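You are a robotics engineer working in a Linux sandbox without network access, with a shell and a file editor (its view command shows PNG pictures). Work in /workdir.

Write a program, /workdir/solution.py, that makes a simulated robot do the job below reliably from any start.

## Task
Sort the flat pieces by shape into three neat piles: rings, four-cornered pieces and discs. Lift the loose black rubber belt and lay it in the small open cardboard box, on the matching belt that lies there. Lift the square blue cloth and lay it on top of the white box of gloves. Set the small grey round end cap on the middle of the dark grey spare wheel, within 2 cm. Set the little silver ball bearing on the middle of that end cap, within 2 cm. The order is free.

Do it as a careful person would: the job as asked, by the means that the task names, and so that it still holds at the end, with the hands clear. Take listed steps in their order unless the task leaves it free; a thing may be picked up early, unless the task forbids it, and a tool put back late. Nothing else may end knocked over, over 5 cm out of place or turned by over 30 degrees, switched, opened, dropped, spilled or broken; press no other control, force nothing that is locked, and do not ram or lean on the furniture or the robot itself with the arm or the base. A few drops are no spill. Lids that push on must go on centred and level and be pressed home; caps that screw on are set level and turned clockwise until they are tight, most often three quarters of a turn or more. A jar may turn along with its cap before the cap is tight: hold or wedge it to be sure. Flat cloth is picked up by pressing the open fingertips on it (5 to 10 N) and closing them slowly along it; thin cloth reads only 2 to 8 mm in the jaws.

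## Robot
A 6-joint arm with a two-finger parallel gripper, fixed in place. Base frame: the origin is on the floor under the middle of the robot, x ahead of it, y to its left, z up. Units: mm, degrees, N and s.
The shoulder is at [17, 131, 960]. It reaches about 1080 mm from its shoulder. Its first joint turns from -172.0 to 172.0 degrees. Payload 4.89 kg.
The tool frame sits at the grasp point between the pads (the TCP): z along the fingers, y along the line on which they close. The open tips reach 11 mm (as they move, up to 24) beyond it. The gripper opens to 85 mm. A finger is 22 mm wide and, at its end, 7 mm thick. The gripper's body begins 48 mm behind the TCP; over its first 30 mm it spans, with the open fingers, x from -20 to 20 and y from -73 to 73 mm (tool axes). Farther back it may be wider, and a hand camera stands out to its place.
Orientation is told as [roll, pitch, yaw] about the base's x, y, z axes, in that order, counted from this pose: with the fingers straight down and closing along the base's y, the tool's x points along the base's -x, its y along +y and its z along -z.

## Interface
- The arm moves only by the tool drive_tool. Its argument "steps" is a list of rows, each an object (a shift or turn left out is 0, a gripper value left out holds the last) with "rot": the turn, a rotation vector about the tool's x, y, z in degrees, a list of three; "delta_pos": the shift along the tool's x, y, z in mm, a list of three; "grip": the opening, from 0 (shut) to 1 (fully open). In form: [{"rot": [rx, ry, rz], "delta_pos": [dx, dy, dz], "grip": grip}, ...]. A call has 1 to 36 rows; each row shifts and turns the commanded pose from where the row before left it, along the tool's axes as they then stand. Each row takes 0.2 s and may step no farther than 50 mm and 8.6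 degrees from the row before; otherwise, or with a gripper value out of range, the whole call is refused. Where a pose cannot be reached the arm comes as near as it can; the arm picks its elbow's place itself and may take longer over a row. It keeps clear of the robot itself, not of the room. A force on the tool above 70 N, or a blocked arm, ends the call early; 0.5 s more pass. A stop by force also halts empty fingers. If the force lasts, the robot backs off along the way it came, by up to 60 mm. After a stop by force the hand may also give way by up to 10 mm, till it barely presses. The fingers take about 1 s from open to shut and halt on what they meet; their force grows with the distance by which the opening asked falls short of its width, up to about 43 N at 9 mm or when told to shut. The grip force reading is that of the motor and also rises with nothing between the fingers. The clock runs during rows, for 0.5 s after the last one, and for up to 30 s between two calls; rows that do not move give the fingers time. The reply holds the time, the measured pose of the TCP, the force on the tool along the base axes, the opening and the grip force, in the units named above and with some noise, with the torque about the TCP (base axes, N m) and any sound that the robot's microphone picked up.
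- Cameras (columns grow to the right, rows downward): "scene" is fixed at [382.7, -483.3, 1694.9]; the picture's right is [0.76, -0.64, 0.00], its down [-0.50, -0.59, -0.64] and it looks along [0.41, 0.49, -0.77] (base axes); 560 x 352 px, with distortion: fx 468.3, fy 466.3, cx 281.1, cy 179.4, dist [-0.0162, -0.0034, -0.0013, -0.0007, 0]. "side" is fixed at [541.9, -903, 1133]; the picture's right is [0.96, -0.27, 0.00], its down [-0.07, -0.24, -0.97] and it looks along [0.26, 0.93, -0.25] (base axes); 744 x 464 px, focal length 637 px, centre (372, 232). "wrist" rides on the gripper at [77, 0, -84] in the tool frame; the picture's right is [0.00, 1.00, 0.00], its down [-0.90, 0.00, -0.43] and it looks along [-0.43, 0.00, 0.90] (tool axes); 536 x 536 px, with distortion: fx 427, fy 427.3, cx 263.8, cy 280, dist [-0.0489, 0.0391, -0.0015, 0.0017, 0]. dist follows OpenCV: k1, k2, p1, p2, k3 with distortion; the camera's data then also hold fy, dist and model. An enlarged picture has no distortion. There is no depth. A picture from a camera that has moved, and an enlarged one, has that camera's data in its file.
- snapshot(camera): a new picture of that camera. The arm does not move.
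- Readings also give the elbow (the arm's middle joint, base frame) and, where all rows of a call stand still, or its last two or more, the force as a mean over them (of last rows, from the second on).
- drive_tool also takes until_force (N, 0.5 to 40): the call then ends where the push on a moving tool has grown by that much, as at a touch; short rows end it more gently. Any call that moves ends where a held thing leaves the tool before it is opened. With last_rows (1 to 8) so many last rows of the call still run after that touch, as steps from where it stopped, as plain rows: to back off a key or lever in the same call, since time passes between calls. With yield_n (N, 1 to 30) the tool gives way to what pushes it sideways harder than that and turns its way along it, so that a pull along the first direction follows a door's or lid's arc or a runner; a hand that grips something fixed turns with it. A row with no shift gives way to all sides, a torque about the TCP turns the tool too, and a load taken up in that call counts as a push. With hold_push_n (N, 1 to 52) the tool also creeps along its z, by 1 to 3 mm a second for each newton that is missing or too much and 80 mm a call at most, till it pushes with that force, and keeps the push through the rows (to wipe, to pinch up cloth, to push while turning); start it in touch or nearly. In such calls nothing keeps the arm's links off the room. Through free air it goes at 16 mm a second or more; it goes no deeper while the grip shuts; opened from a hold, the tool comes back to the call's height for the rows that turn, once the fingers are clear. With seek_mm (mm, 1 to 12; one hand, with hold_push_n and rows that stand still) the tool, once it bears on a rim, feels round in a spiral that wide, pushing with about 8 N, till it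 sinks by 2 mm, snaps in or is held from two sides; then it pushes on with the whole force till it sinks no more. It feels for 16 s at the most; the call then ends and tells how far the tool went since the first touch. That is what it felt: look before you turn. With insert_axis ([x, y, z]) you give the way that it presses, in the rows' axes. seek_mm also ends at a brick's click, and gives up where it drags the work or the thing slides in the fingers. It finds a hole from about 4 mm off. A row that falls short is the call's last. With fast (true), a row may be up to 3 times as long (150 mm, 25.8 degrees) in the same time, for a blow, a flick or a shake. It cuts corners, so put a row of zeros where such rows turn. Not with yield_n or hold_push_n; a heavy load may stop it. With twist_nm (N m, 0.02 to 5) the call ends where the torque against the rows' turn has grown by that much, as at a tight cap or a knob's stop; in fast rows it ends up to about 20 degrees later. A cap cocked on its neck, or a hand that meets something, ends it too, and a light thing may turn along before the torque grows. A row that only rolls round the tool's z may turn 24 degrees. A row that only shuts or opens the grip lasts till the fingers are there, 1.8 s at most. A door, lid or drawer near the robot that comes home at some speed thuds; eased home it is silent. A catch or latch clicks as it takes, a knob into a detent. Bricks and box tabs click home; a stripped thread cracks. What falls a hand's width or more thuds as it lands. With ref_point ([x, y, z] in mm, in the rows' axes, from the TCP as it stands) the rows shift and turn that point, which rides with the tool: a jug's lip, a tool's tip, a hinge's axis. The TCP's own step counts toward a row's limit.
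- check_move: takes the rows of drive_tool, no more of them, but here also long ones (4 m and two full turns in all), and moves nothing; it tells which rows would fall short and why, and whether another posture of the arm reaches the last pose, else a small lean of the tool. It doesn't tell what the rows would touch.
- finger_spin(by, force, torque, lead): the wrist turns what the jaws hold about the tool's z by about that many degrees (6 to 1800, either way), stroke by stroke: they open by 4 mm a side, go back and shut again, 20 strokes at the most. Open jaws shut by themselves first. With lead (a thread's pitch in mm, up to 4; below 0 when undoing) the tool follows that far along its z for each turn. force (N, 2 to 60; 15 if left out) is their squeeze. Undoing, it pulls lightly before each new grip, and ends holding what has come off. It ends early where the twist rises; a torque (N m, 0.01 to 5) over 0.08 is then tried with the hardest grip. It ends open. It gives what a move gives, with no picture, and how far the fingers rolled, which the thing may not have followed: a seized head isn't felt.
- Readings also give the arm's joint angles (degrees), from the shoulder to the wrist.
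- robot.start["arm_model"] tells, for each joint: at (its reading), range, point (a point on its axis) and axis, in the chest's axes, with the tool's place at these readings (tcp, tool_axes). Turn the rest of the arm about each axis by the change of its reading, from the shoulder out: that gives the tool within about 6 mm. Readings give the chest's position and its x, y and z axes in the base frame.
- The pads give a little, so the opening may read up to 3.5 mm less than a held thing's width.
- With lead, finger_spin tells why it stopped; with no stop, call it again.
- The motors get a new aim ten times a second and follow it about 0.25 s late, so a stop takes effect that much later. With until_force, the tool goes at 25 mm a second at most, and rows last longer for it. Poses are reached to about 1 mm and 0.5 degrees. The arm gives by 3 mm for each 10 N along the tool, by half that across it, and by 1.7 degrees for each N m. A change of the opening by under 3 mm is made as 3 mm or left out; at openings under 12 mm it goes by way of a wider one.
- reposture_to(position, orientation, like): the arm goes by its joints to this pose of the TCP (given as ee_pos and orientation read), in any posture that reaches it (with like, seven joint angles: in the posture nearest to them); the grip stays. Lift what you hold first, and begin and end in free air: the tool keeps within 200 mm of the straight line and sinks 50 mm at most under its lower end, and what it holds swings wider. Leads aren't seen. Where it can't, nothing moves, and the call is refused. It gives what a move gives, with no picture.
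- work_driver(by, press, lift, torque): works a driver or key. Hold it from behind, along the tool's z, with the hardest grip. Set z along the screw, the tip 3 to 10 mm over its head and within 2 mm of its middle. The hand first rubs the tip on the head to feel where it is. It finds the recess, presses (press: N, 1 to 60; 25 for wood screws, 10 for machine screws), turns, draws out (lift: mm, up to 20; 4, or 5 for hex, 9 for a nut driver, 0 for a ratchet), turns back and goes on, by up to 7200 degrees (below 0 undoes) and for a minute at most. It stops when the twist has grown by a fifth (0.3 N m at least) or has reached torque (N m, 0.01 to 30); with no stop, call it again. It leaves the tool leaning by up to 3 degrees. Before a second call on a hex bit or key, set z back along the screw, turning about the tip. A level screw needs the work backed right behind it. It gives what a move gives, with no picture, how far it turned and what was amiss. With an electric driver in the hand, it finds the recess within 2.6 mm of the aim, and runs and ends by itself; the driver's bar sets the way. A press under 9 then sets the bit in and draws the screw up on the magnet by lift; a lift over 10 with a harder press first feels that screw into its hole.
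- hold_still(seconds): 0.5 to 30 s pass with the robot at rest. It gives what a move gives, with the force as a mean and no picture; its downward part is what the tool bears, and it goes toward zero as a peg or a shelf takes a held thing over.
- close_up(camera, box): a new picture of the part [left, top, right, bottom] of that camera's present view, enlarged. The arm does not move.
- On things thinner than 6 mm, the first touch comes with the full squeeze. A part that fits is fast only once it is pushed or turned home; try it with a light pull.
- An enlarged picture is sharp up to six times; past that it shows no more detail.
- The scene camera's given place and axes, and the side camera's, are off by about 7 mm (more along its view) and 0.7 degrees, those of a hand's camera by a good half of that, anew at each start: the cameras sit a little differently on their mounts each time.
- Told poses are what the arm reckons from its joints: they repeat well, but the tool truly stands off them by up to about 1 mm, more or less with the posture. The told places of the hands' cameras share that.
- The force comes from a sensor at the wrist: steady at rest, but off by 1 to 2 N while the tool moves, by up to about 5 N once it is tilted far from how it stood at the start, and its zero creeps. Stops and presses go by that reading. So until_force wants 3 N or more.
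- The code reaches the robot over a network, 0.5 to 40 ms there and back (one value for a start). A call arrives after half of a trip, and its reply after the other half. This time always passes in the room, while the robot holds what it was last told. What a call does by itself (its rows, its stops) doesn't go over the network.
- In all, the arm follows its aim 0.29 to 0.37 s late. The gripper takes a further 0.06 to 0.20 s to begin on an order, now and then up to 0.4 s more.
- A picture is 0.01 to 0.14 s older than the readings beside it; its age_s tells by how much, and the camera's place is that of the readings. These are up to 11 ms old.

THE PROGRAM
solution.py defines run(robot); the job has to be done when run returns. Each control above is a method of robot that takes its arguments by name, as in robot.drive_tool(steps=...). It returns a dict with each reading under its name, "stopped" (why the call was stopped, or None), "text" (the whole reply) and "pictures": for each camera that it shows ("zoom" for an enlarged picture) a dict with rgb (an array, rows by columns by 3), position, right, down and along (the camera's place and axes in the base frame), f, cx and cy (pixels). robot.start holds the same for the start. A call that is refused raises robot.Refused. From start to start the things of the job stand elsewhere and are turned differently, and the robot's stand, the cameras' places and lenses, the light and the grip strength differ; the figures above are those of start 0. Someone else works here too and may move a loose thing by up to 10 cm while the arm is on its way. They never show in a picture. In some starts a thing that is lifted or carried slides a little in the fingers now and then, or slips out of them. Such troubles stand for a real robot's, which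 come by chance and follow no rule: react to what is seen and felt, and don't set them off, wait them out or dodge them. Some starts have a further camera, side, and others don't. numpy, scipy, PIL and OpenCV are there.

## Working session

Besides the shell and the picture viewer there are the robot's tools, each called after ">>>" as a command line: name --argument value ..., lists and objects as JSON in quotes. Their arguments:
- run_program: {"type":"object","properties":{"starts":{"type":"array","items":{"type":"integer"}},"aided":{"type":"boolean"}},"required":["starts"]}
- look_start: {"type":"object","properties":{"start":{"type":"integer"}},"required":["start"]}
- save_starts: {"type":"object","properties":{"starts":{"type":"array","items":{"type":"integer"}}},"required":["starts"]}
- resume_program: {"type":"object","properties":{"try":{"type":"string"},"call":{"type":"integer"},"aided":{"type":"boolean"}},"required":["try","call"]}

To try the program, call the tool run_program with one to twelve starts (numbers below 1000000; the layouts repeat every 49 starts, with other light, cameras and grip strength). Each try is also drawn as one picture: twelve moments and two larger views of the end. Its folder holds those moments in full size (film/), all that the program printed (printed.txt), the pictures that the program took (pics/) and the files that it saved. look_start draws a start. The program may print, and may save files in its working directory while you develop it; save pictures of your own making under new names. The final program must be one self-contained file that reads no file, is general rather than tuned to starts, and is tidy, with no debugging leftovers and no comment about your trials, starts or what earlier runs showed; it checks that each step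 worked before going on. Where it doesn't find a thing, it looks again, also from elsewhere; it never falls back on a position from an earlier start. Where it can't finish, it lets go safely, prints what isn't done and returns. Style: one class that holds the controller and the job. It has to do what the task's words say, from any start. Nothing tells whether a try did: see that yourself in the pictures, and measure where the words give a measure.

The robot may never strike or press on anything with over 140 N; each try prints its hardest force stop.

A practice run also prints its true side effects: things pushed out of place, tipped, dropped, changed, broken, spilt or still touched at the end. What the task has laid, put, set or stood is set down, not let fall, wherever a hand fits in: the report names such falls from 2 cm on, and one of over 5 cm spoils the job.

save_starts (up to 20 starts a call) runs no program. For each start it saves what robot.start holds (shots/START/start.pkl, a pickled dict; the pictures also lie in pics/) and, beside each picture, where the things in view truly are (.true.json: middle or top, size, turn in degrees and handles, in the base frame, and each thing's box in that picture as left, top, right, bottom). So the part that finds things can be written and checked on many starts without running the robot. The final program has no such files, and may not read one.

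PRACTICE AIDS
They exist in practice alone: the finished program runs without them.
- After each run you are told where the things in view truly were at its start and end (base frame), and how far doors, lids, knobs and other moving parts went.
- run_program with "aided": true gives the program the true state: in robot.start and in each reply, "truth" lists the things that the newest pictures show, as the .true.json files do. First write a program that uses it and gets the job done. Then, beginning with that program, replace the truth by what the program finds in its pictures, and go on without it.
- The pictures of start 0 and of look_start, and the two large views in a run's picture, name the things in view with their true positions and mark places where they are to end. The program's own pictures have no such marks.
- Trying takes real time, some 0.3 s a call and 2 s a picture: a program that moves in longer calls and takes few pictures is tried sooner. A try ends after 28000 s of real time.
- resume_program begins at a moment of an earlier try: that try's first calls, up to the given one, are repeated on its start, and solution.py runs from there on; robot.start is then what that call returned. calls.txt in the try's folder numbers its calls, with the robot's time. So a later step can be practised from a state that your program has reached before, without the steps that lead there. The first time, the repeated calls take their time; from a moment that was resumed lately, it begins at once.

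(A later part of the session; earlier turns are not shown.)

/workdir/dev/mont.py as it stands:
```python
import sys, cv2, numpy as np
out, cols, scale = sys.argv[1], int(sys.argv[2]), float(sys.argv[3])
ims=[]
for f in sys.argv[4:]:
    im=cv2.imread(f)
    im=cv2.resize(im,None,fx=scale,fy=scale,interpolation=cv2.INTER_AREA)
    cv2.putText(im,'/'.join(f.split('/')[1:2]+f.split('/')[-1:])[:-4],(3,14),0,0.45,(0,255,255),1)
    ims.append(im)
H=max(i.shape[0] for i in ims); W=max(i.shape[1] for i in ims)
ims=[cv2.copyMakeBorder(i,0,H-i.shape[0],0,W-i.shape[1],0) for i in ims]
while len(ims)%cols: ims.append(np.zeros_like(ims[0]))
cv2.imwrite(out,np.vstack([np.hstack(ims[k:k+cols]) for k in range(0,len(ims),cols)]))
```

>>> resume_program --try "010_start9" --call 8 --aided true

```text
start 9: the program ran to its end; ended at 25 s after 17 calls; force stops 0; side effects: none; picture: runs/012_start9/film.png
truly, at the start (base frame, mm): roll end cap middle [743.0, -51.0, 788.0], turned -154.0 degrees; spare wheel middle [871.0, 142.0, 791.0], turned 128.0 degrees; ball bearing middle [646.0, 186.0, 783.0], turned 163.0 degrees; new belt middle [925.0, 350.0, 786.0]; belt box middle [670.0, 310.0, 796.0], turned 146.0 degrees; microfibre cloth middle [732.0, -252.0, 783.0], its own corners [[612.0, -140.0, 783.0], [618.0, -364.0, 784.0], [845.0, -359.0, 783.0], [838.0, -135.0, 784.0]], 100% lying open; box of nitrile gloves middle [959.0, -181.0, 813.0], turned -80.0 degrees
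truly, at the end (base frame, mm): roll end cap middle [743.0, -51.0, 788.0], turned -154.0 degrees; spare wheel middle [871.0, 142.0, 791.0], turned 128.0 degrees; ball bearing middle [646.0, 186.0, 783.0], turned 163.0 degrees; new belt middle [672.0, 310.0, 804.0]; belt box middle [670.0, 310.0, 796.0], turned 146.0 degrees; microfibre cloth middle [732.0, -252.0, 783.0], its own corners [[612.0, -140.0, 783.0], [618.0, -364.0, 784.0], [845.0, -359.0, 783.0], [838.0, -135.0, 784.0]], 100% lying open; box of nitrile gloves middle [959.0, -181.0, 813.0], turned -80.0 degrees; boxed belt middle [670.0, 310.0, 790.0]; belt box lid middle [604.0, 212.0, 845.0], turned to 150.0 degrees (shut 0.0, open 150.0)
truly, parts that move: worn bristle barrel turns from 0 (shut) to 360 (open) degrees: -0 at the start, -0 to -0 on the way, -0 at the end; belt box lid turns from 0 (shut) to 150 (open) degrees: 150 at the start, 150 to 150 on the way, 150 at the end; white height cam turns from 0 (shut) to 180 (open) degrees: 0 at the start, 0 to 0 on the way, 0 at the end; west vacuum wheel turns from 0 (shut) to 360 (open) degrees: -0 at the start, -0 to -0 on the way, -0 at the end
go [907.2 300.1 930.4] -> [907.  300.2 930.1] [-0.3, -0.2, -20.1] F [-0.2, 0.1, -0.1] w 1.5 42.6 None [] 12.2
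go [673.5 291.8 921.5] -> [673.9 292.  922.8] [0.2, 0.1, 10.8] F [-0.2, 0.1, 0.0] w 1.5 42.9 None [] 14.6
go [673.5 291.8 876.5] -> [673.3 292.  876.1] [0.0, -0.2, 11.1] F [-0.5, 0.0, 0.5] w 1.5 42.6 None [] 16.1
a [18. -2. 40.] [[-10.0, -56.0, 52.0], [40.0, -54.0, 35.0], [44.0, 45.0, 30.0], [-9.0, 50.0, 50.0]] 863.0
go [676.4 277.1 856.5] -> [676.2 276.6 857.1] [0.0, -0.2, 11.1] F [-0.1, 0.7, 0.3] w 1.5 43.1 None [] 17.6
b [10. -2. 30.] [[-19.0, -54.0, 34.0], [37.0, -49.0, 31.0], [42.0, 44.0, 24.0], [-24.0, 44.0, 32.0]] 844.0
go [679.3 262.4 836.5] -> [679.3 262.  835.1] [0.2, 0.3, 10.9] F [0.0, 0.2, 0.1] w 1.5 42.8 None [] 19.1
c [ 2. -1. 14.] [[-36.0, -44.0, 13.0], [41.0, -41.0, 15.0], [38.0, 39.0, 16.0], [-38.0, 39.0, 13.0]] 822.0
go [680.2 257.5 821.5] -> [680.2 258.2 823.2] [-0.5, 0.1, 11.2] F [-0.4, 0.0, 3.5] w 1.5 43.3 None [] 20.7
d [-0. -2.  8.] [[-41.0, -39.0, 2.0], [39.0, -40.0, 14.0], [40.0, 35.0, 2.0], [-45.0, 33.0, 14.0]] 811.0
grip 0.13 [680.2 258.  822.1] F [0.0, 0.3, 0.3] w 10.7 0.0 None 21.8
e [-0. -2.  8.] [[-44.0, -34.0, 2.0], [31.0, -47.0, 14.0], [47.0, 27.0, 2.0], [-32.0, 45.0, 2.0]] 810.0
go [680.2 257.5 931.5] -> [680.1 257.2 931.4] [0.2, 0.0, 11.2] F [-0.5, 0.1, 0.0] w 10.7 0.1 None [] 23.7
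go [670.  310.  931.5] -> [670.  309.8 931.2] [0.0, 0.1, -0.3] F [-0.3, -0.3, 0.1] w 10.7 0.1 None [] 25.0
f [-0. -2.  8.] [[-44.0, -34.0, 2.0], [31.0, -47.0, 14.0], [47.0, 27.0, 2.0], [-32.0, 45.0, 2.0]] 810.0
```

```bash
cd /workdir; R=$(ls -d runs/* | tail -1); python3 dev/mont.py v/a.png 4 0.7 $(ls $R/pics/*.png | tail -8)
```

```text
(no output)
```

View /workdir/v/a.png

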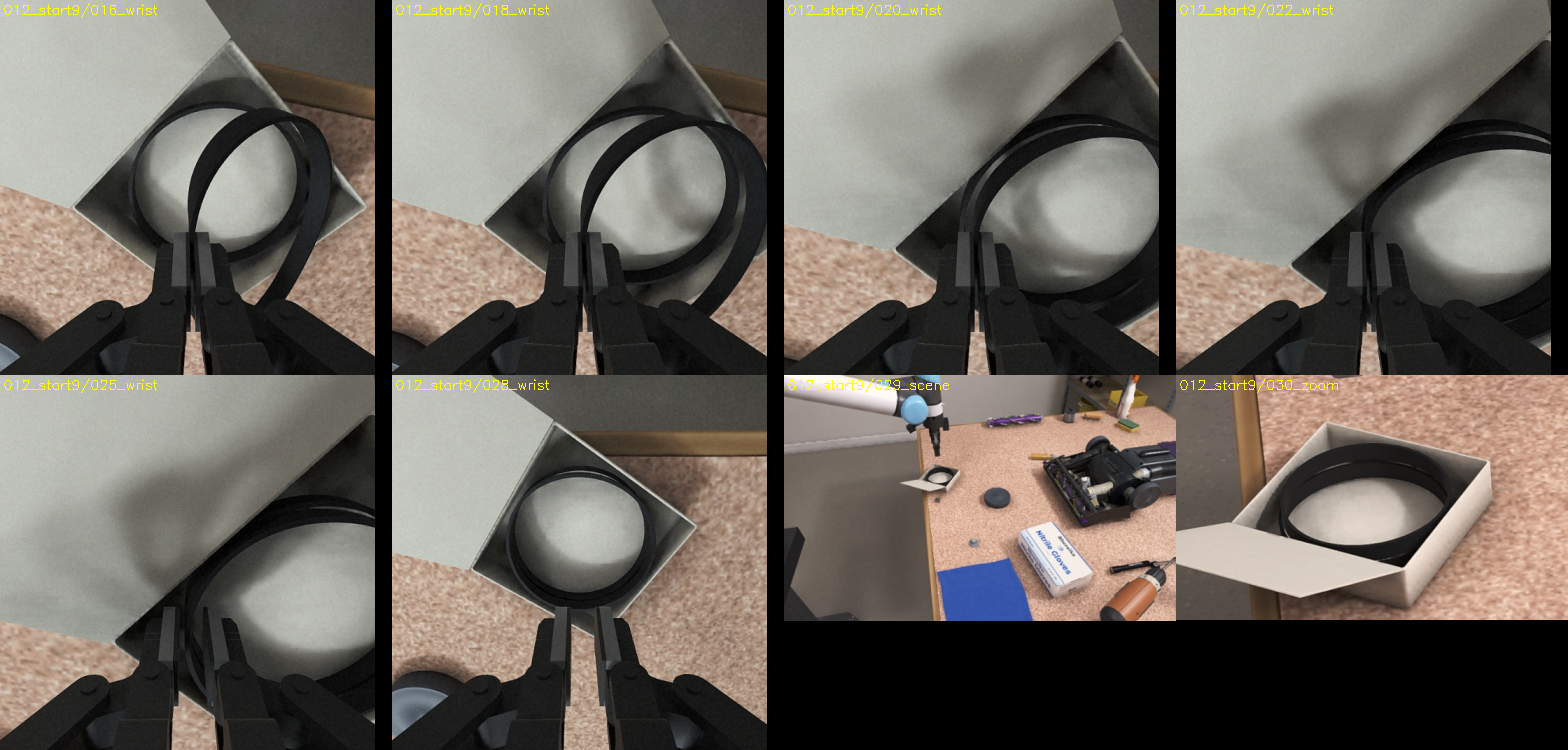

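```bash
cd /workdir; cat > dev/motion.py <<'E'
import numpy as np, cv2, json, pickle
from scipy.spatial.transform import Rotation

UP = np.array([0.0, 0.0, 1.0])
HANGING = np.diag([-1.0, 1.0, -1.0])
TIP = 24.5

def way(angle):
    a = np.radians(angle)
    return np.array([np.cos(a), np.sin(a), 0.0])

def bearing_of(v):
    return float(np.degrees(np.arctan2(v[1], v[0])))

def wrap(angle, period=360.0):
    return (angle + period / 2) % period - period / 2

def pose_of(tip, yaw, ahead=0.0, left=0.0):
    return np.array([*tip, yaw, ahead, left], float)

def frame_of(pose):
    axes = (Rotation.from_euler("z", pose[3], degrees=True)
            * Rotation.from_rotvec([pose[5], -pose[4], 0.0], degrees=True)).as_matrix() @ HANGING
    return pose[:3] - TIP * axes[:, 2], axes

class M:
    def __init__(self, robot):
        self.robot = robot
        self.truth = {}
        self.log = []
        self.grip = 1.0
        self.cams = dict(robot.start.get('pictures', {}))
        self.note(robot.start)
        self.hub = np.array([60., 0, 960]); self.offset = 127.1; self.wrist = 100.; self.tool = 242.; self.span = 804.

    def note(self, reply):
        for o in reply.get('truth') or []: self.truth[o['name']] = o
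        if 'ee_pos' not in reply: return reply
        self.reading = reply
        self.tcp = np.array(reply["ee_pos"], float)
        self.axes = Rotation.from_euler("xyz", reply["orientation"], degrees=True).as_matrix() @ HANGING
        fingers = self.axes[:, 2]
        hinge = np.cross(-UP, fingers)
        swing = Rotation.from_rotvec(hinge / max(np.linalg.norm(hinge), 1e-9) * np.arccos(np.clip(-fingers[2], -1, 1)))
        joints = reply["joint angles"]
        rough = joints[0] - joints[-1]
        yaw = rough + wrap(bearing_of(-swing.inv().apply(self.axes[:, 0])) - rough)
        lean = swing.as_rotvec(degrees=True)
        self.pose = pose_of(self.tcp + TIP * fingers, yaw, -lean @ way(yaw + 90), lean @ way(yaw))
        return reply

    def heading(self, point):
        return bearing_of(np.asarray(point)[:2] - self.hub[:2])

    def stretch(self, pose):
        tcp, axes = frame_of(pose)
        centre = tcp - self.tool * axes[:, 2] - self.hub
        turn = bearing_of(centre) - np.degrees(np.arcsin(min(1, self.offset / np.hypot(*centre[:2]))))
        side = way(turn + 90)
        out = np.cross(axes[:, 2], side)
        return np.linalg.norm(centre - self.offset * side - self.wrist * out / np.linalg.norm(out))

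    def leaned(self, tip, yaw):
        away = np.radians(self.heading(tip) - 8 - yaw)
        for lean in range(0, 56, 2):
            pose = pose_of(tip, yaw, lean * np.cos(away), lean * np.sin(away))
            if self.stretch(pose) <= self.span: return pose

    def rows_along(self, poses, step):
        rows, last, tcp, axes = [], self.pose, self.tcp, self.axes
        for pose in poses:
            turn = abs(pose[3] - last[3]) + np.linalg.norm(pose[4:] - last[4:])
            count = int(np.ceil(max((np.linalg.norm(pose[:3] - last[:3]) + 0.1 * turn) / step, turn / 8, 1)))
            for k in range(1, count + 1):
                new_tcp, new_axes = frame_of(last + (pose - last) * k / count)
                rows.append({"rot": Rotation.from_matrix(axes.T @ new_axes).as_rotvec(degrees=True).tolist(),
                             "delta_pos": (axes.T @ (new_tcp - tcp)).tolist(), "grip": self.grip})
                tcp, axes = new_tcp, new_axes
            last = pose
        return rows

    def move(self, *poses, step=45, **kw):
        rows = self.rows_along(poses, step)
        for k in range(0, len(rows), 36):
            r = self.note(self.robot.drive_tool(steps=rows[k:k + 36], **kw))
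            if r['stopped']: break
        print('go', poses[-1].round(1), 'err', (self.pose-poses[-1]).round(1), 'F', r['wrist_force'], 'w', r['grip_width'], (r['stopped'] or '')[:50], r['time_s'])
        return r

    def setgrip(self, mm):
        self.grip = mm/85
        r = self.note(self.robot.drive_tool(steps=[dict(grip=self.grip)]))
        print('grip', mm, self.pose.round(1), r['wrist_force'], r['grip_width'], r['gripper_force'], r['time_s'])

    def snap(self, tag, cam='wrist'):
        r = self.note(self.robot.snapshot(camera=cam))
        self.log.append(dict(tag=tag, pic=r['pictures'][cam], reading=self.reading, truth=dict(self.truth), cam=cam))
        return r['pictures'][cam]

    def view_pose(self, point, height, yaw, lean=0):
        """fingertips height above point, the point near the middle of the picture"""
        for extra in range(0, 40, 2):
            pose = pose_of(point + UP*height, yaw, lean+extra)
            tcp, axes = frame_of(pose)
            eye = tcp + axes @ [77, 0, -84]; ray = axes @ [-0.40, 0, 0.916]
            pose[:2] += (point - (eye + ray*(point[2]-eye[2])/ray[2]))[:2]
            if self.stretch(pose) <= self.span: return pose
E
cat > dev/explore8.py <<'E'
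def run(robot):
    b = M(robot)
    T = lambda n, z: np.array([*b.truth[n]['centre'][:2], z], float)
    cap, wheel, ball = T('roll end cap', 780), T('spare wheel', 803), T('ball bearing', 780)
    yaw = wrap(b.truth['roll end cap']['yaw'], 90)
    b.grip = 40/85
    b.move(pose_of(cap + UP*150, yaw), pose_of(cap + UP*40, yaw))
    b.snap('cap')
    for k in range(3): b.move(pose_of(cap + UP*40, yaw))
    for k in range(2):
        b.note(robot.drive_tool(steps=[{}])); print(b.pose.round(1))
    b.move(pose_of(cap + UP*8, yaw))
    b.move(pose_of(cap - UP*6, yaw), step=2, until_force=3)
    b.move(pose_of(cap + UP*4.5, yaw))
    b.setgrip(0)
    b.snap('held')
    y2 = b.heading(wheel)
    b.move(pose_of(cap + UP*40, yaw), pose_of(wheel + UP*17, y2), step=25)
    b.snap('over')
    b.move(pose_of(wheel - UP*4, y2), step=1.5, until_force=3)
    b.snap('down')
    print(b.truth['roll end cap'])
    b.setgrip(32)
    b.move(pose_of(wheel + UP*60, y2), step=25)
    b.snap('capdone')
    print(b.truth['roll end cap'])
    cap = T('roll end cap', b.truth['roll end cap']['foot_top_z'][1])
    yaw = 0
    b.grip = 40/85
    b.move(pose_of(wheel + UP*120, y2), pose_of(ball + UP*140, yaw), pose_of(ball + UP*40, yaw))
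    b.snap('ball')
    b.move(pose_of(ball + UP*6, yaw))
    b.move(pose_of(ball - UP*6, yaw), step=2, until_force=3)
    b.move(pose_of(ball + UP*0.7, yaw))
    b.setgrip(0)
    b.snap('held')
    b.move(pose_of(ball + UP*55, yaw), pose_of(cap + UP*12, y2), step=25)
    b.snap('over')
    b.move(pose_of(cap - UP*4, y2), step=1.5, until_force=3)
    b.snap('down')
    b.setgrip(34)
    b.move(pose_of(cap + UP*50, y2), step=25)
    b.snap('done')
    print(b.truth['ball bearing'], b.truth['roll end cap'])
    pickle.dump(b.log, open('log.pkl', 'wb'))
E
cat dev/motion.py dev/explore8.py > solution.py
```

```text
(no output)
```

>>> run_program --starts '[3]' --aided true

```text
start 3: the program ran to its end; ended at 37 s after 33 calls; force stops 0; side effects: none; picture: runs/013_start3/film.png
truly, at the start (base frame, mm): roll end cap middle [748.0, 166.0, 788.0], turned -132.0 degrees; spare wheel middle [923.0, 62.0, 791.0], turned -133.0 degrees; ball bearing middle [626.0, 19.0, 783.0], turned -25.0 degrees; new belt middle [875.0, 400.0, 786.0]; belt box middle [634.0, 360.0, 796.0], turned 169.0 degrees; microfibre cloth middle [682.0, -202.0, 783.0], its own corners [[562.0, -90.0, 783.0], [568.0, -314.0, 784.0], [795.0, -309.0, 783.0], [788.0, -85.0, 784.0]], 100% lying open; box of nitrile gloves middle [949.0, -186.0, 813.0], turned -80.0 degrees; belt box lid middle [611.0, 244.0, 845.0], turned to 150.0 degrees (shut 0.0, open 150.0); boxed belt middle [634.0, 360.0, 790.0]
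truly, at the end (base frame, mm): roll end cap middle [924.0, 62.0, 811.0], turned -86.0 degrees; spare wheel middle [923.0, 62.0, 791.0], turned -133.0 degrees; ball bearing middle [924.0, 63.0, 822.0], turned -19.0 degrees; new belt middle [875.0, 400.0, 786.0]; belt box middle [634.0, 360.0, 796.0], turned 169.0 degrees; microfibre cloth middle [682.0, -202.0, 783.0], its own corners [[562.0, -90.0, 783.0], [568.0, -314.0, 784.0], [795.0, -309.0, 783.0], [788.0, -85.0, 784.0]], 100% lying open; box of nitrile gloves middle [949.0, -186.0, 813.0], turned -80.0 degrees; worn bristle barrel middle [1086.0, 141.0, 820.0], turned to -0.0 degrees (shut 0.0, open 360.0); black sole plate middle [1162.0, 150.0, 861.0], turned -90.0 degrees; white height cam middle [1164.0, 152.0, 822.0], turned to 0.0 degrees (shut 0.0, open 180.0); stretched belt middle [1167.0, 259.0, 833.0]; black pen torch middle [1136.0, -200.0, 791.0], turned -90.0 degrees; east vacuum wheel middle [1279.0, -7.0, 886.0], turned to 0.0 degrees (shut 0.0, open 360.0); belt box lid middle [611.0, 244.0, 845.0], turned to 150.0 degrees (shut 0.0, open 150.0); amber screwdriver middle [1146.0, 414.0, 792.0], turned -104.0 degrees; boxed belt middle [634.0, 360.0, 790.0]
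truly, parts that move: belt box lid turns from 0 (shut) to 150 (open) degrees: 150 at the start, 150 to 150 on the way, 150 at the end; worn bristle barrel turns from 0 (shut) to 360 (open) degrees: -0 at the start, -0 to -0 on the way, -0 at the end; white height cam turns from 0 (shut) to 180 (open) degrees: 0 at the start, 0 to 0 on the way, 0 at the end; east vacuum wheel turns from 0 (shut) to 360 (open) degrees: 0 at the start, 0 to 0 on the way, 0 at the end
2, 0.0] w 40.0  7.6
go [748. 166. 774. -42.   0.   0.] err [-0.1  0.1  4.  -0.1  0.   0. ] F [-0.2, -0.3, 0.6] w 40.0 stopped in row 7: the force on the tool changed by 9.5
go [748.  166.  784.5 -42.    0.    0. ] err [-0.4 -0.1 -0.2 -0.1  0.1 -0. ] F [0.0, -0.1, -0.7] w 40.0  10.3
grip 0 [ 7.477e+02  1.659e+02  7.842e+02 -4.210e+01  1.000e-01 -0.000e+00] [0.2, -0.2, -0.4] 14.0 19.7 11.8
go [923.   62.  820.    4.1   0.    0. ] err [ 0.1  0.7 -1.1 -0.   0.   0. ] F [-0.2, 0.4, -0.1] w 14.0  14.9
go [923.   62.  799.    4.1   0.    0. ] err [ 0.5  0.8  8.3 -0.  -0.1  0.1] F [0.0, 0.1, 0.3] w 14.0 stopped in row 12: the force on the tool changed b 17.8
{'name': 'roll end cap', 'centre': [924.0, 63.0, 811.0], 'size': [35.0, 35.0, 15.0], 'yaw': -86.0, 'tilt': 0, 'foot_top_z': [803.0, 818.0]}
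grip 32 [ 9.235e+02  6.290e+01  8.073e+02  4.100e+00 -1.000e-01  1.000e-01] [-0.3, 0.2, -0.1] 32.0 0.0 19.0
go [923.   62.  863.    4.1   0.    0. ] err [ 0.1 -0.9 -0.8 -0.  -0.1  0.1] F [-0.2, -0.2, -0.3] w 32.0  20.3
{'name': 'roll end cap', 'centre': [924.0, 63.0, 811.0], 'size': [35.0, 35.0, 15.0], 'yaw': -86.0, 'tilt': 0, 'foot_top_z': [803.0, 818.0]}
go [626.  19. 820.   0.   0.   0.] err [ 0.5 -0.1  1.6  0.4 -0.2  0.2] F [0.4, 0.0, 0.0] w 40.0  23.3
go [626.  19. 786.   0.   0.   0.] err [-0.4 -0.1 -0.3 -0.1  0.3  0.1] F [0.2, -0.1, 0.1] w 40.0  24.2
go [626.  19. 774.   0.   0.   0.] err [ 0.8 -0.6  4.3 -0.1  0.2 -0.4] F [-0.3, 0.2, 0.4] w 40.3 stopped in row 6: the force on the tool changed by 25.9
go [626.   19.  780.7   0.    0.    0. ] err [-0.3  0.8 -0.4 -0.1 -0.2  0.2] F [-0.2, 0.0, -0.4] w 40.0  26.7
grip 0 [ 6.258e+02  1.980e+01  7.803e+02 -1.000e-01 -2.000e-01  2.000e-01] [0.3, 0.1, -0.4] 21.3 20.4 28.1
go [924.   63.  830.    4.1   0.    0. ] err [-0.1 -0.5 -1.1 -0.1 -0.1  0.2] F [-0.2, -0.2, -0.8] w 21.3  32.0
go [924.   63.  814.    4.1   0.    0. ] err [-0.2  0.1  4.4 -0.1 -0.1  0.2] F [0.1, -0.1, 0.8] w 21.3 stopped in row 10: the force on the tool changed b 34.5
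grip 34 [ 9.237e+02  6.300e+01  8.184e+02  4.000e+00 -2.000e-01 -3.000e-01] [-0.2, -0.3, 0.0] 33.5 0.0 35.8
go [924.   63.  868.    4.1   0.    0. ] err [-0.7  0.5  0.  -0.1  0.4 -0. ] F [0.0, -0.2, -0.5] w 33.5  36.8
{'name': 'ball bearing', 'centre': [924.0, 63.0, 822.0], 'size': [23.0, 23.0, 7.0], 'yaw': -19.0, 'tilt': 0, 'foot_top_z': [818.0, 825.0]} {'name': 'roll end cap', 'centre': [924.0, 62.0, 811.0], 'size': [35.0, 35.0, 15.0], 'yaw': -86.0, 'tilt': 0, 'foot_top_z': [803.0, 818.0]}
```

```bash
cd /workdir; R=$(ls -d runs/* | tail -1); head -12 $R/printed.txt;  python3 dev/mont.py v/a.png 5 0.7 $(ls $R/pics/*.png | tail -10)
```

```text
go [748. 166. 820. -42.   0.   0.] err [-0.3  0.  -0.3 -0.1  0.   0. ] F [0.4, -0.2, -0.4] w 40.0  2.5
go [748. 166. 820. -42.   0.   0.] err [-0.4  0.1  0.1 -0.1  0.1 -0. ] F [0.5, 0.3, 0.0] w 40.0  3.4
go [748. 166. 820. -42.   0.   0.] err [ 0.5 -0.1  0.1 -0.1  0.1 -0. ] F [0.2, 0.3, -0.3] w 40.0  4.2
go [748. 166. 820. -42.   0.   0.] err [ 0.5 -0.1  0.1  0.4  0.   0. ] F [0.1, 0.2, 0.0] w 40.0  5.0
[748.5 165.9 820.1 -41.6   0.    0. ]
[748.5 165.9 820.1 -41.6   0.    0. ]
go [748. 166. 788. -42.   0.   0.] err [-1.1  0.2 -0.1 -0.1  0.   0. ] F [0.5, -0.2, 0.0] w 40.0  7.6
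go [748. 166. 774. -42.   0.   0.] err [-0.1  0.1  4.  -0.1  0.   0. ] F [-0.2, -0.3, 0.6] w 40.0 stopped in row 7: the force on the tool changed by 9.5
go [748.  166.  784.5 -42.    0.    0. ] err [-0.4 -0.1 -0.2 -0.1  0.1 -0. ] F [0.0, -0.1, -0.7] w 40.0  10.3
grip 0 [ 7.477e+02  1.659e+02  7.842e+02 -4.210e+01  1.000e-01 -0.000e+00] [0.2, -0.2, -0.4] 14.0 19.7 11.8
go [923.   62.  820.    4.1   0.    0. ] err [ 0.1  0.7 -1.1 -0.   0.   0. ] F [-0.2, 0.4, -0.1] w 14.0  14.9
go [923.   62.  799.    4.1   0.    0. ] err [ 0.5  0.8  8.3 -0.  -0.1  0.1] F [0.0, 0.1, 0.3] w 14.0 stopped in row 12: the force on the tool changed b 17.8
```

View /workdir/v/a.png

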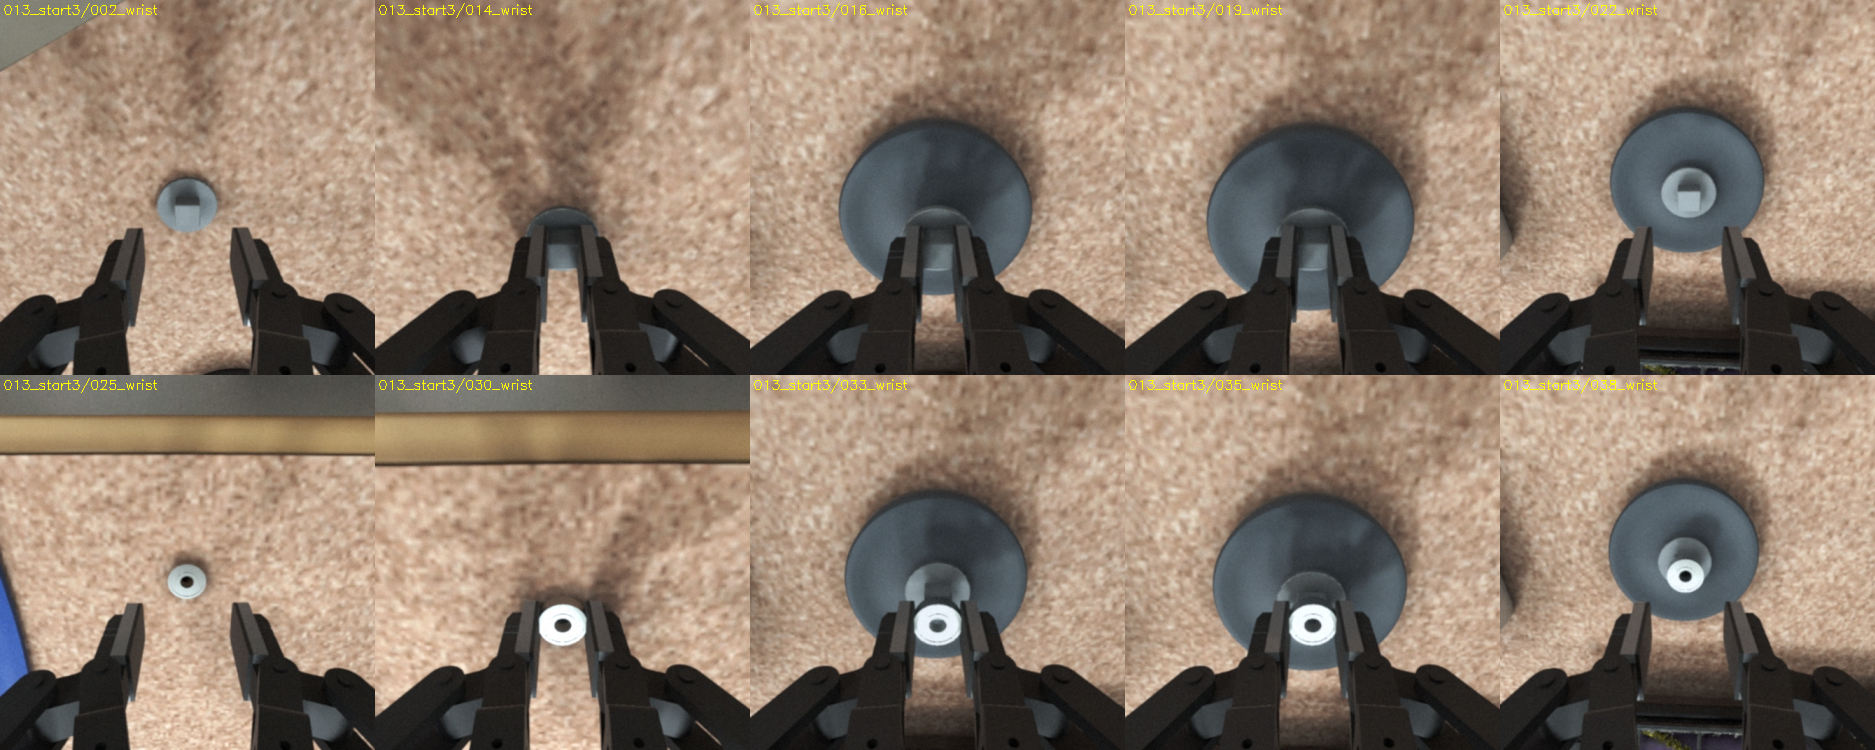

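```bash
cd /workdir; cat > dev/collect1.py <<'E'
def run(robot):
    b = M(robot)
    hs = [-25, -5, 15, 35, 55]
    if b.heading(b.tcp) > 15: hs.reverse()
    for h in hs:
        b.move(pose_of(b.hub + way(h)*540 + UP*170, h))
        b.snap('survey')
    T = lambda n, z: np.array([*b.truth[n]['centre'][:2], z], float)
    spot = b.hub + way(15)*680; spot[2] = 780
    for yaw, lean in ((-65, 10), (15, -20), (95, 10)):
        b.move(b.view_pose(spot, 170, yaw, lean))
        b.snap('calib')
    def look(n, z, height, dyaw=0):
        p = T(n, z)
        pose = b.view_pose(p, height, b.heading(p)+dyaw)
        if np.linalg.norm(pose[:2]-b.pose[:2]) > 30 and min(pose[2], b.pose[2]) < 900:
            a = b.leaned([*b.pose[:2], max(b.pose[2], 910)], b.pose[3]); c = b.leaned([*pose[:2], max(pose[2], 910)], pose[3])
            b.move(a, c, pose)
        else: b.move(pose)
        b.snap(n)
    look('belt box', 800, 150)
    look('new belt', 790, 140)
    look('roll end cap', 785, 110, 25)
    look('ball bearing', 785, 110, -25)
    look('spare wheel', 803, 100)
    b.move(b.leaned([*b.pose[:2], 1000], b.pose[3]))
    look('microfibre cloth', 783, 270)
    look('box of nitrile gloves', 846, 220)
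    pickle.dump(dict(log=b.log, start=robot.start), open('log.pkl', 'wb'))
E
cat dev/motion.py dev/collect1.py > solution.py
```

```text
(no output)
```

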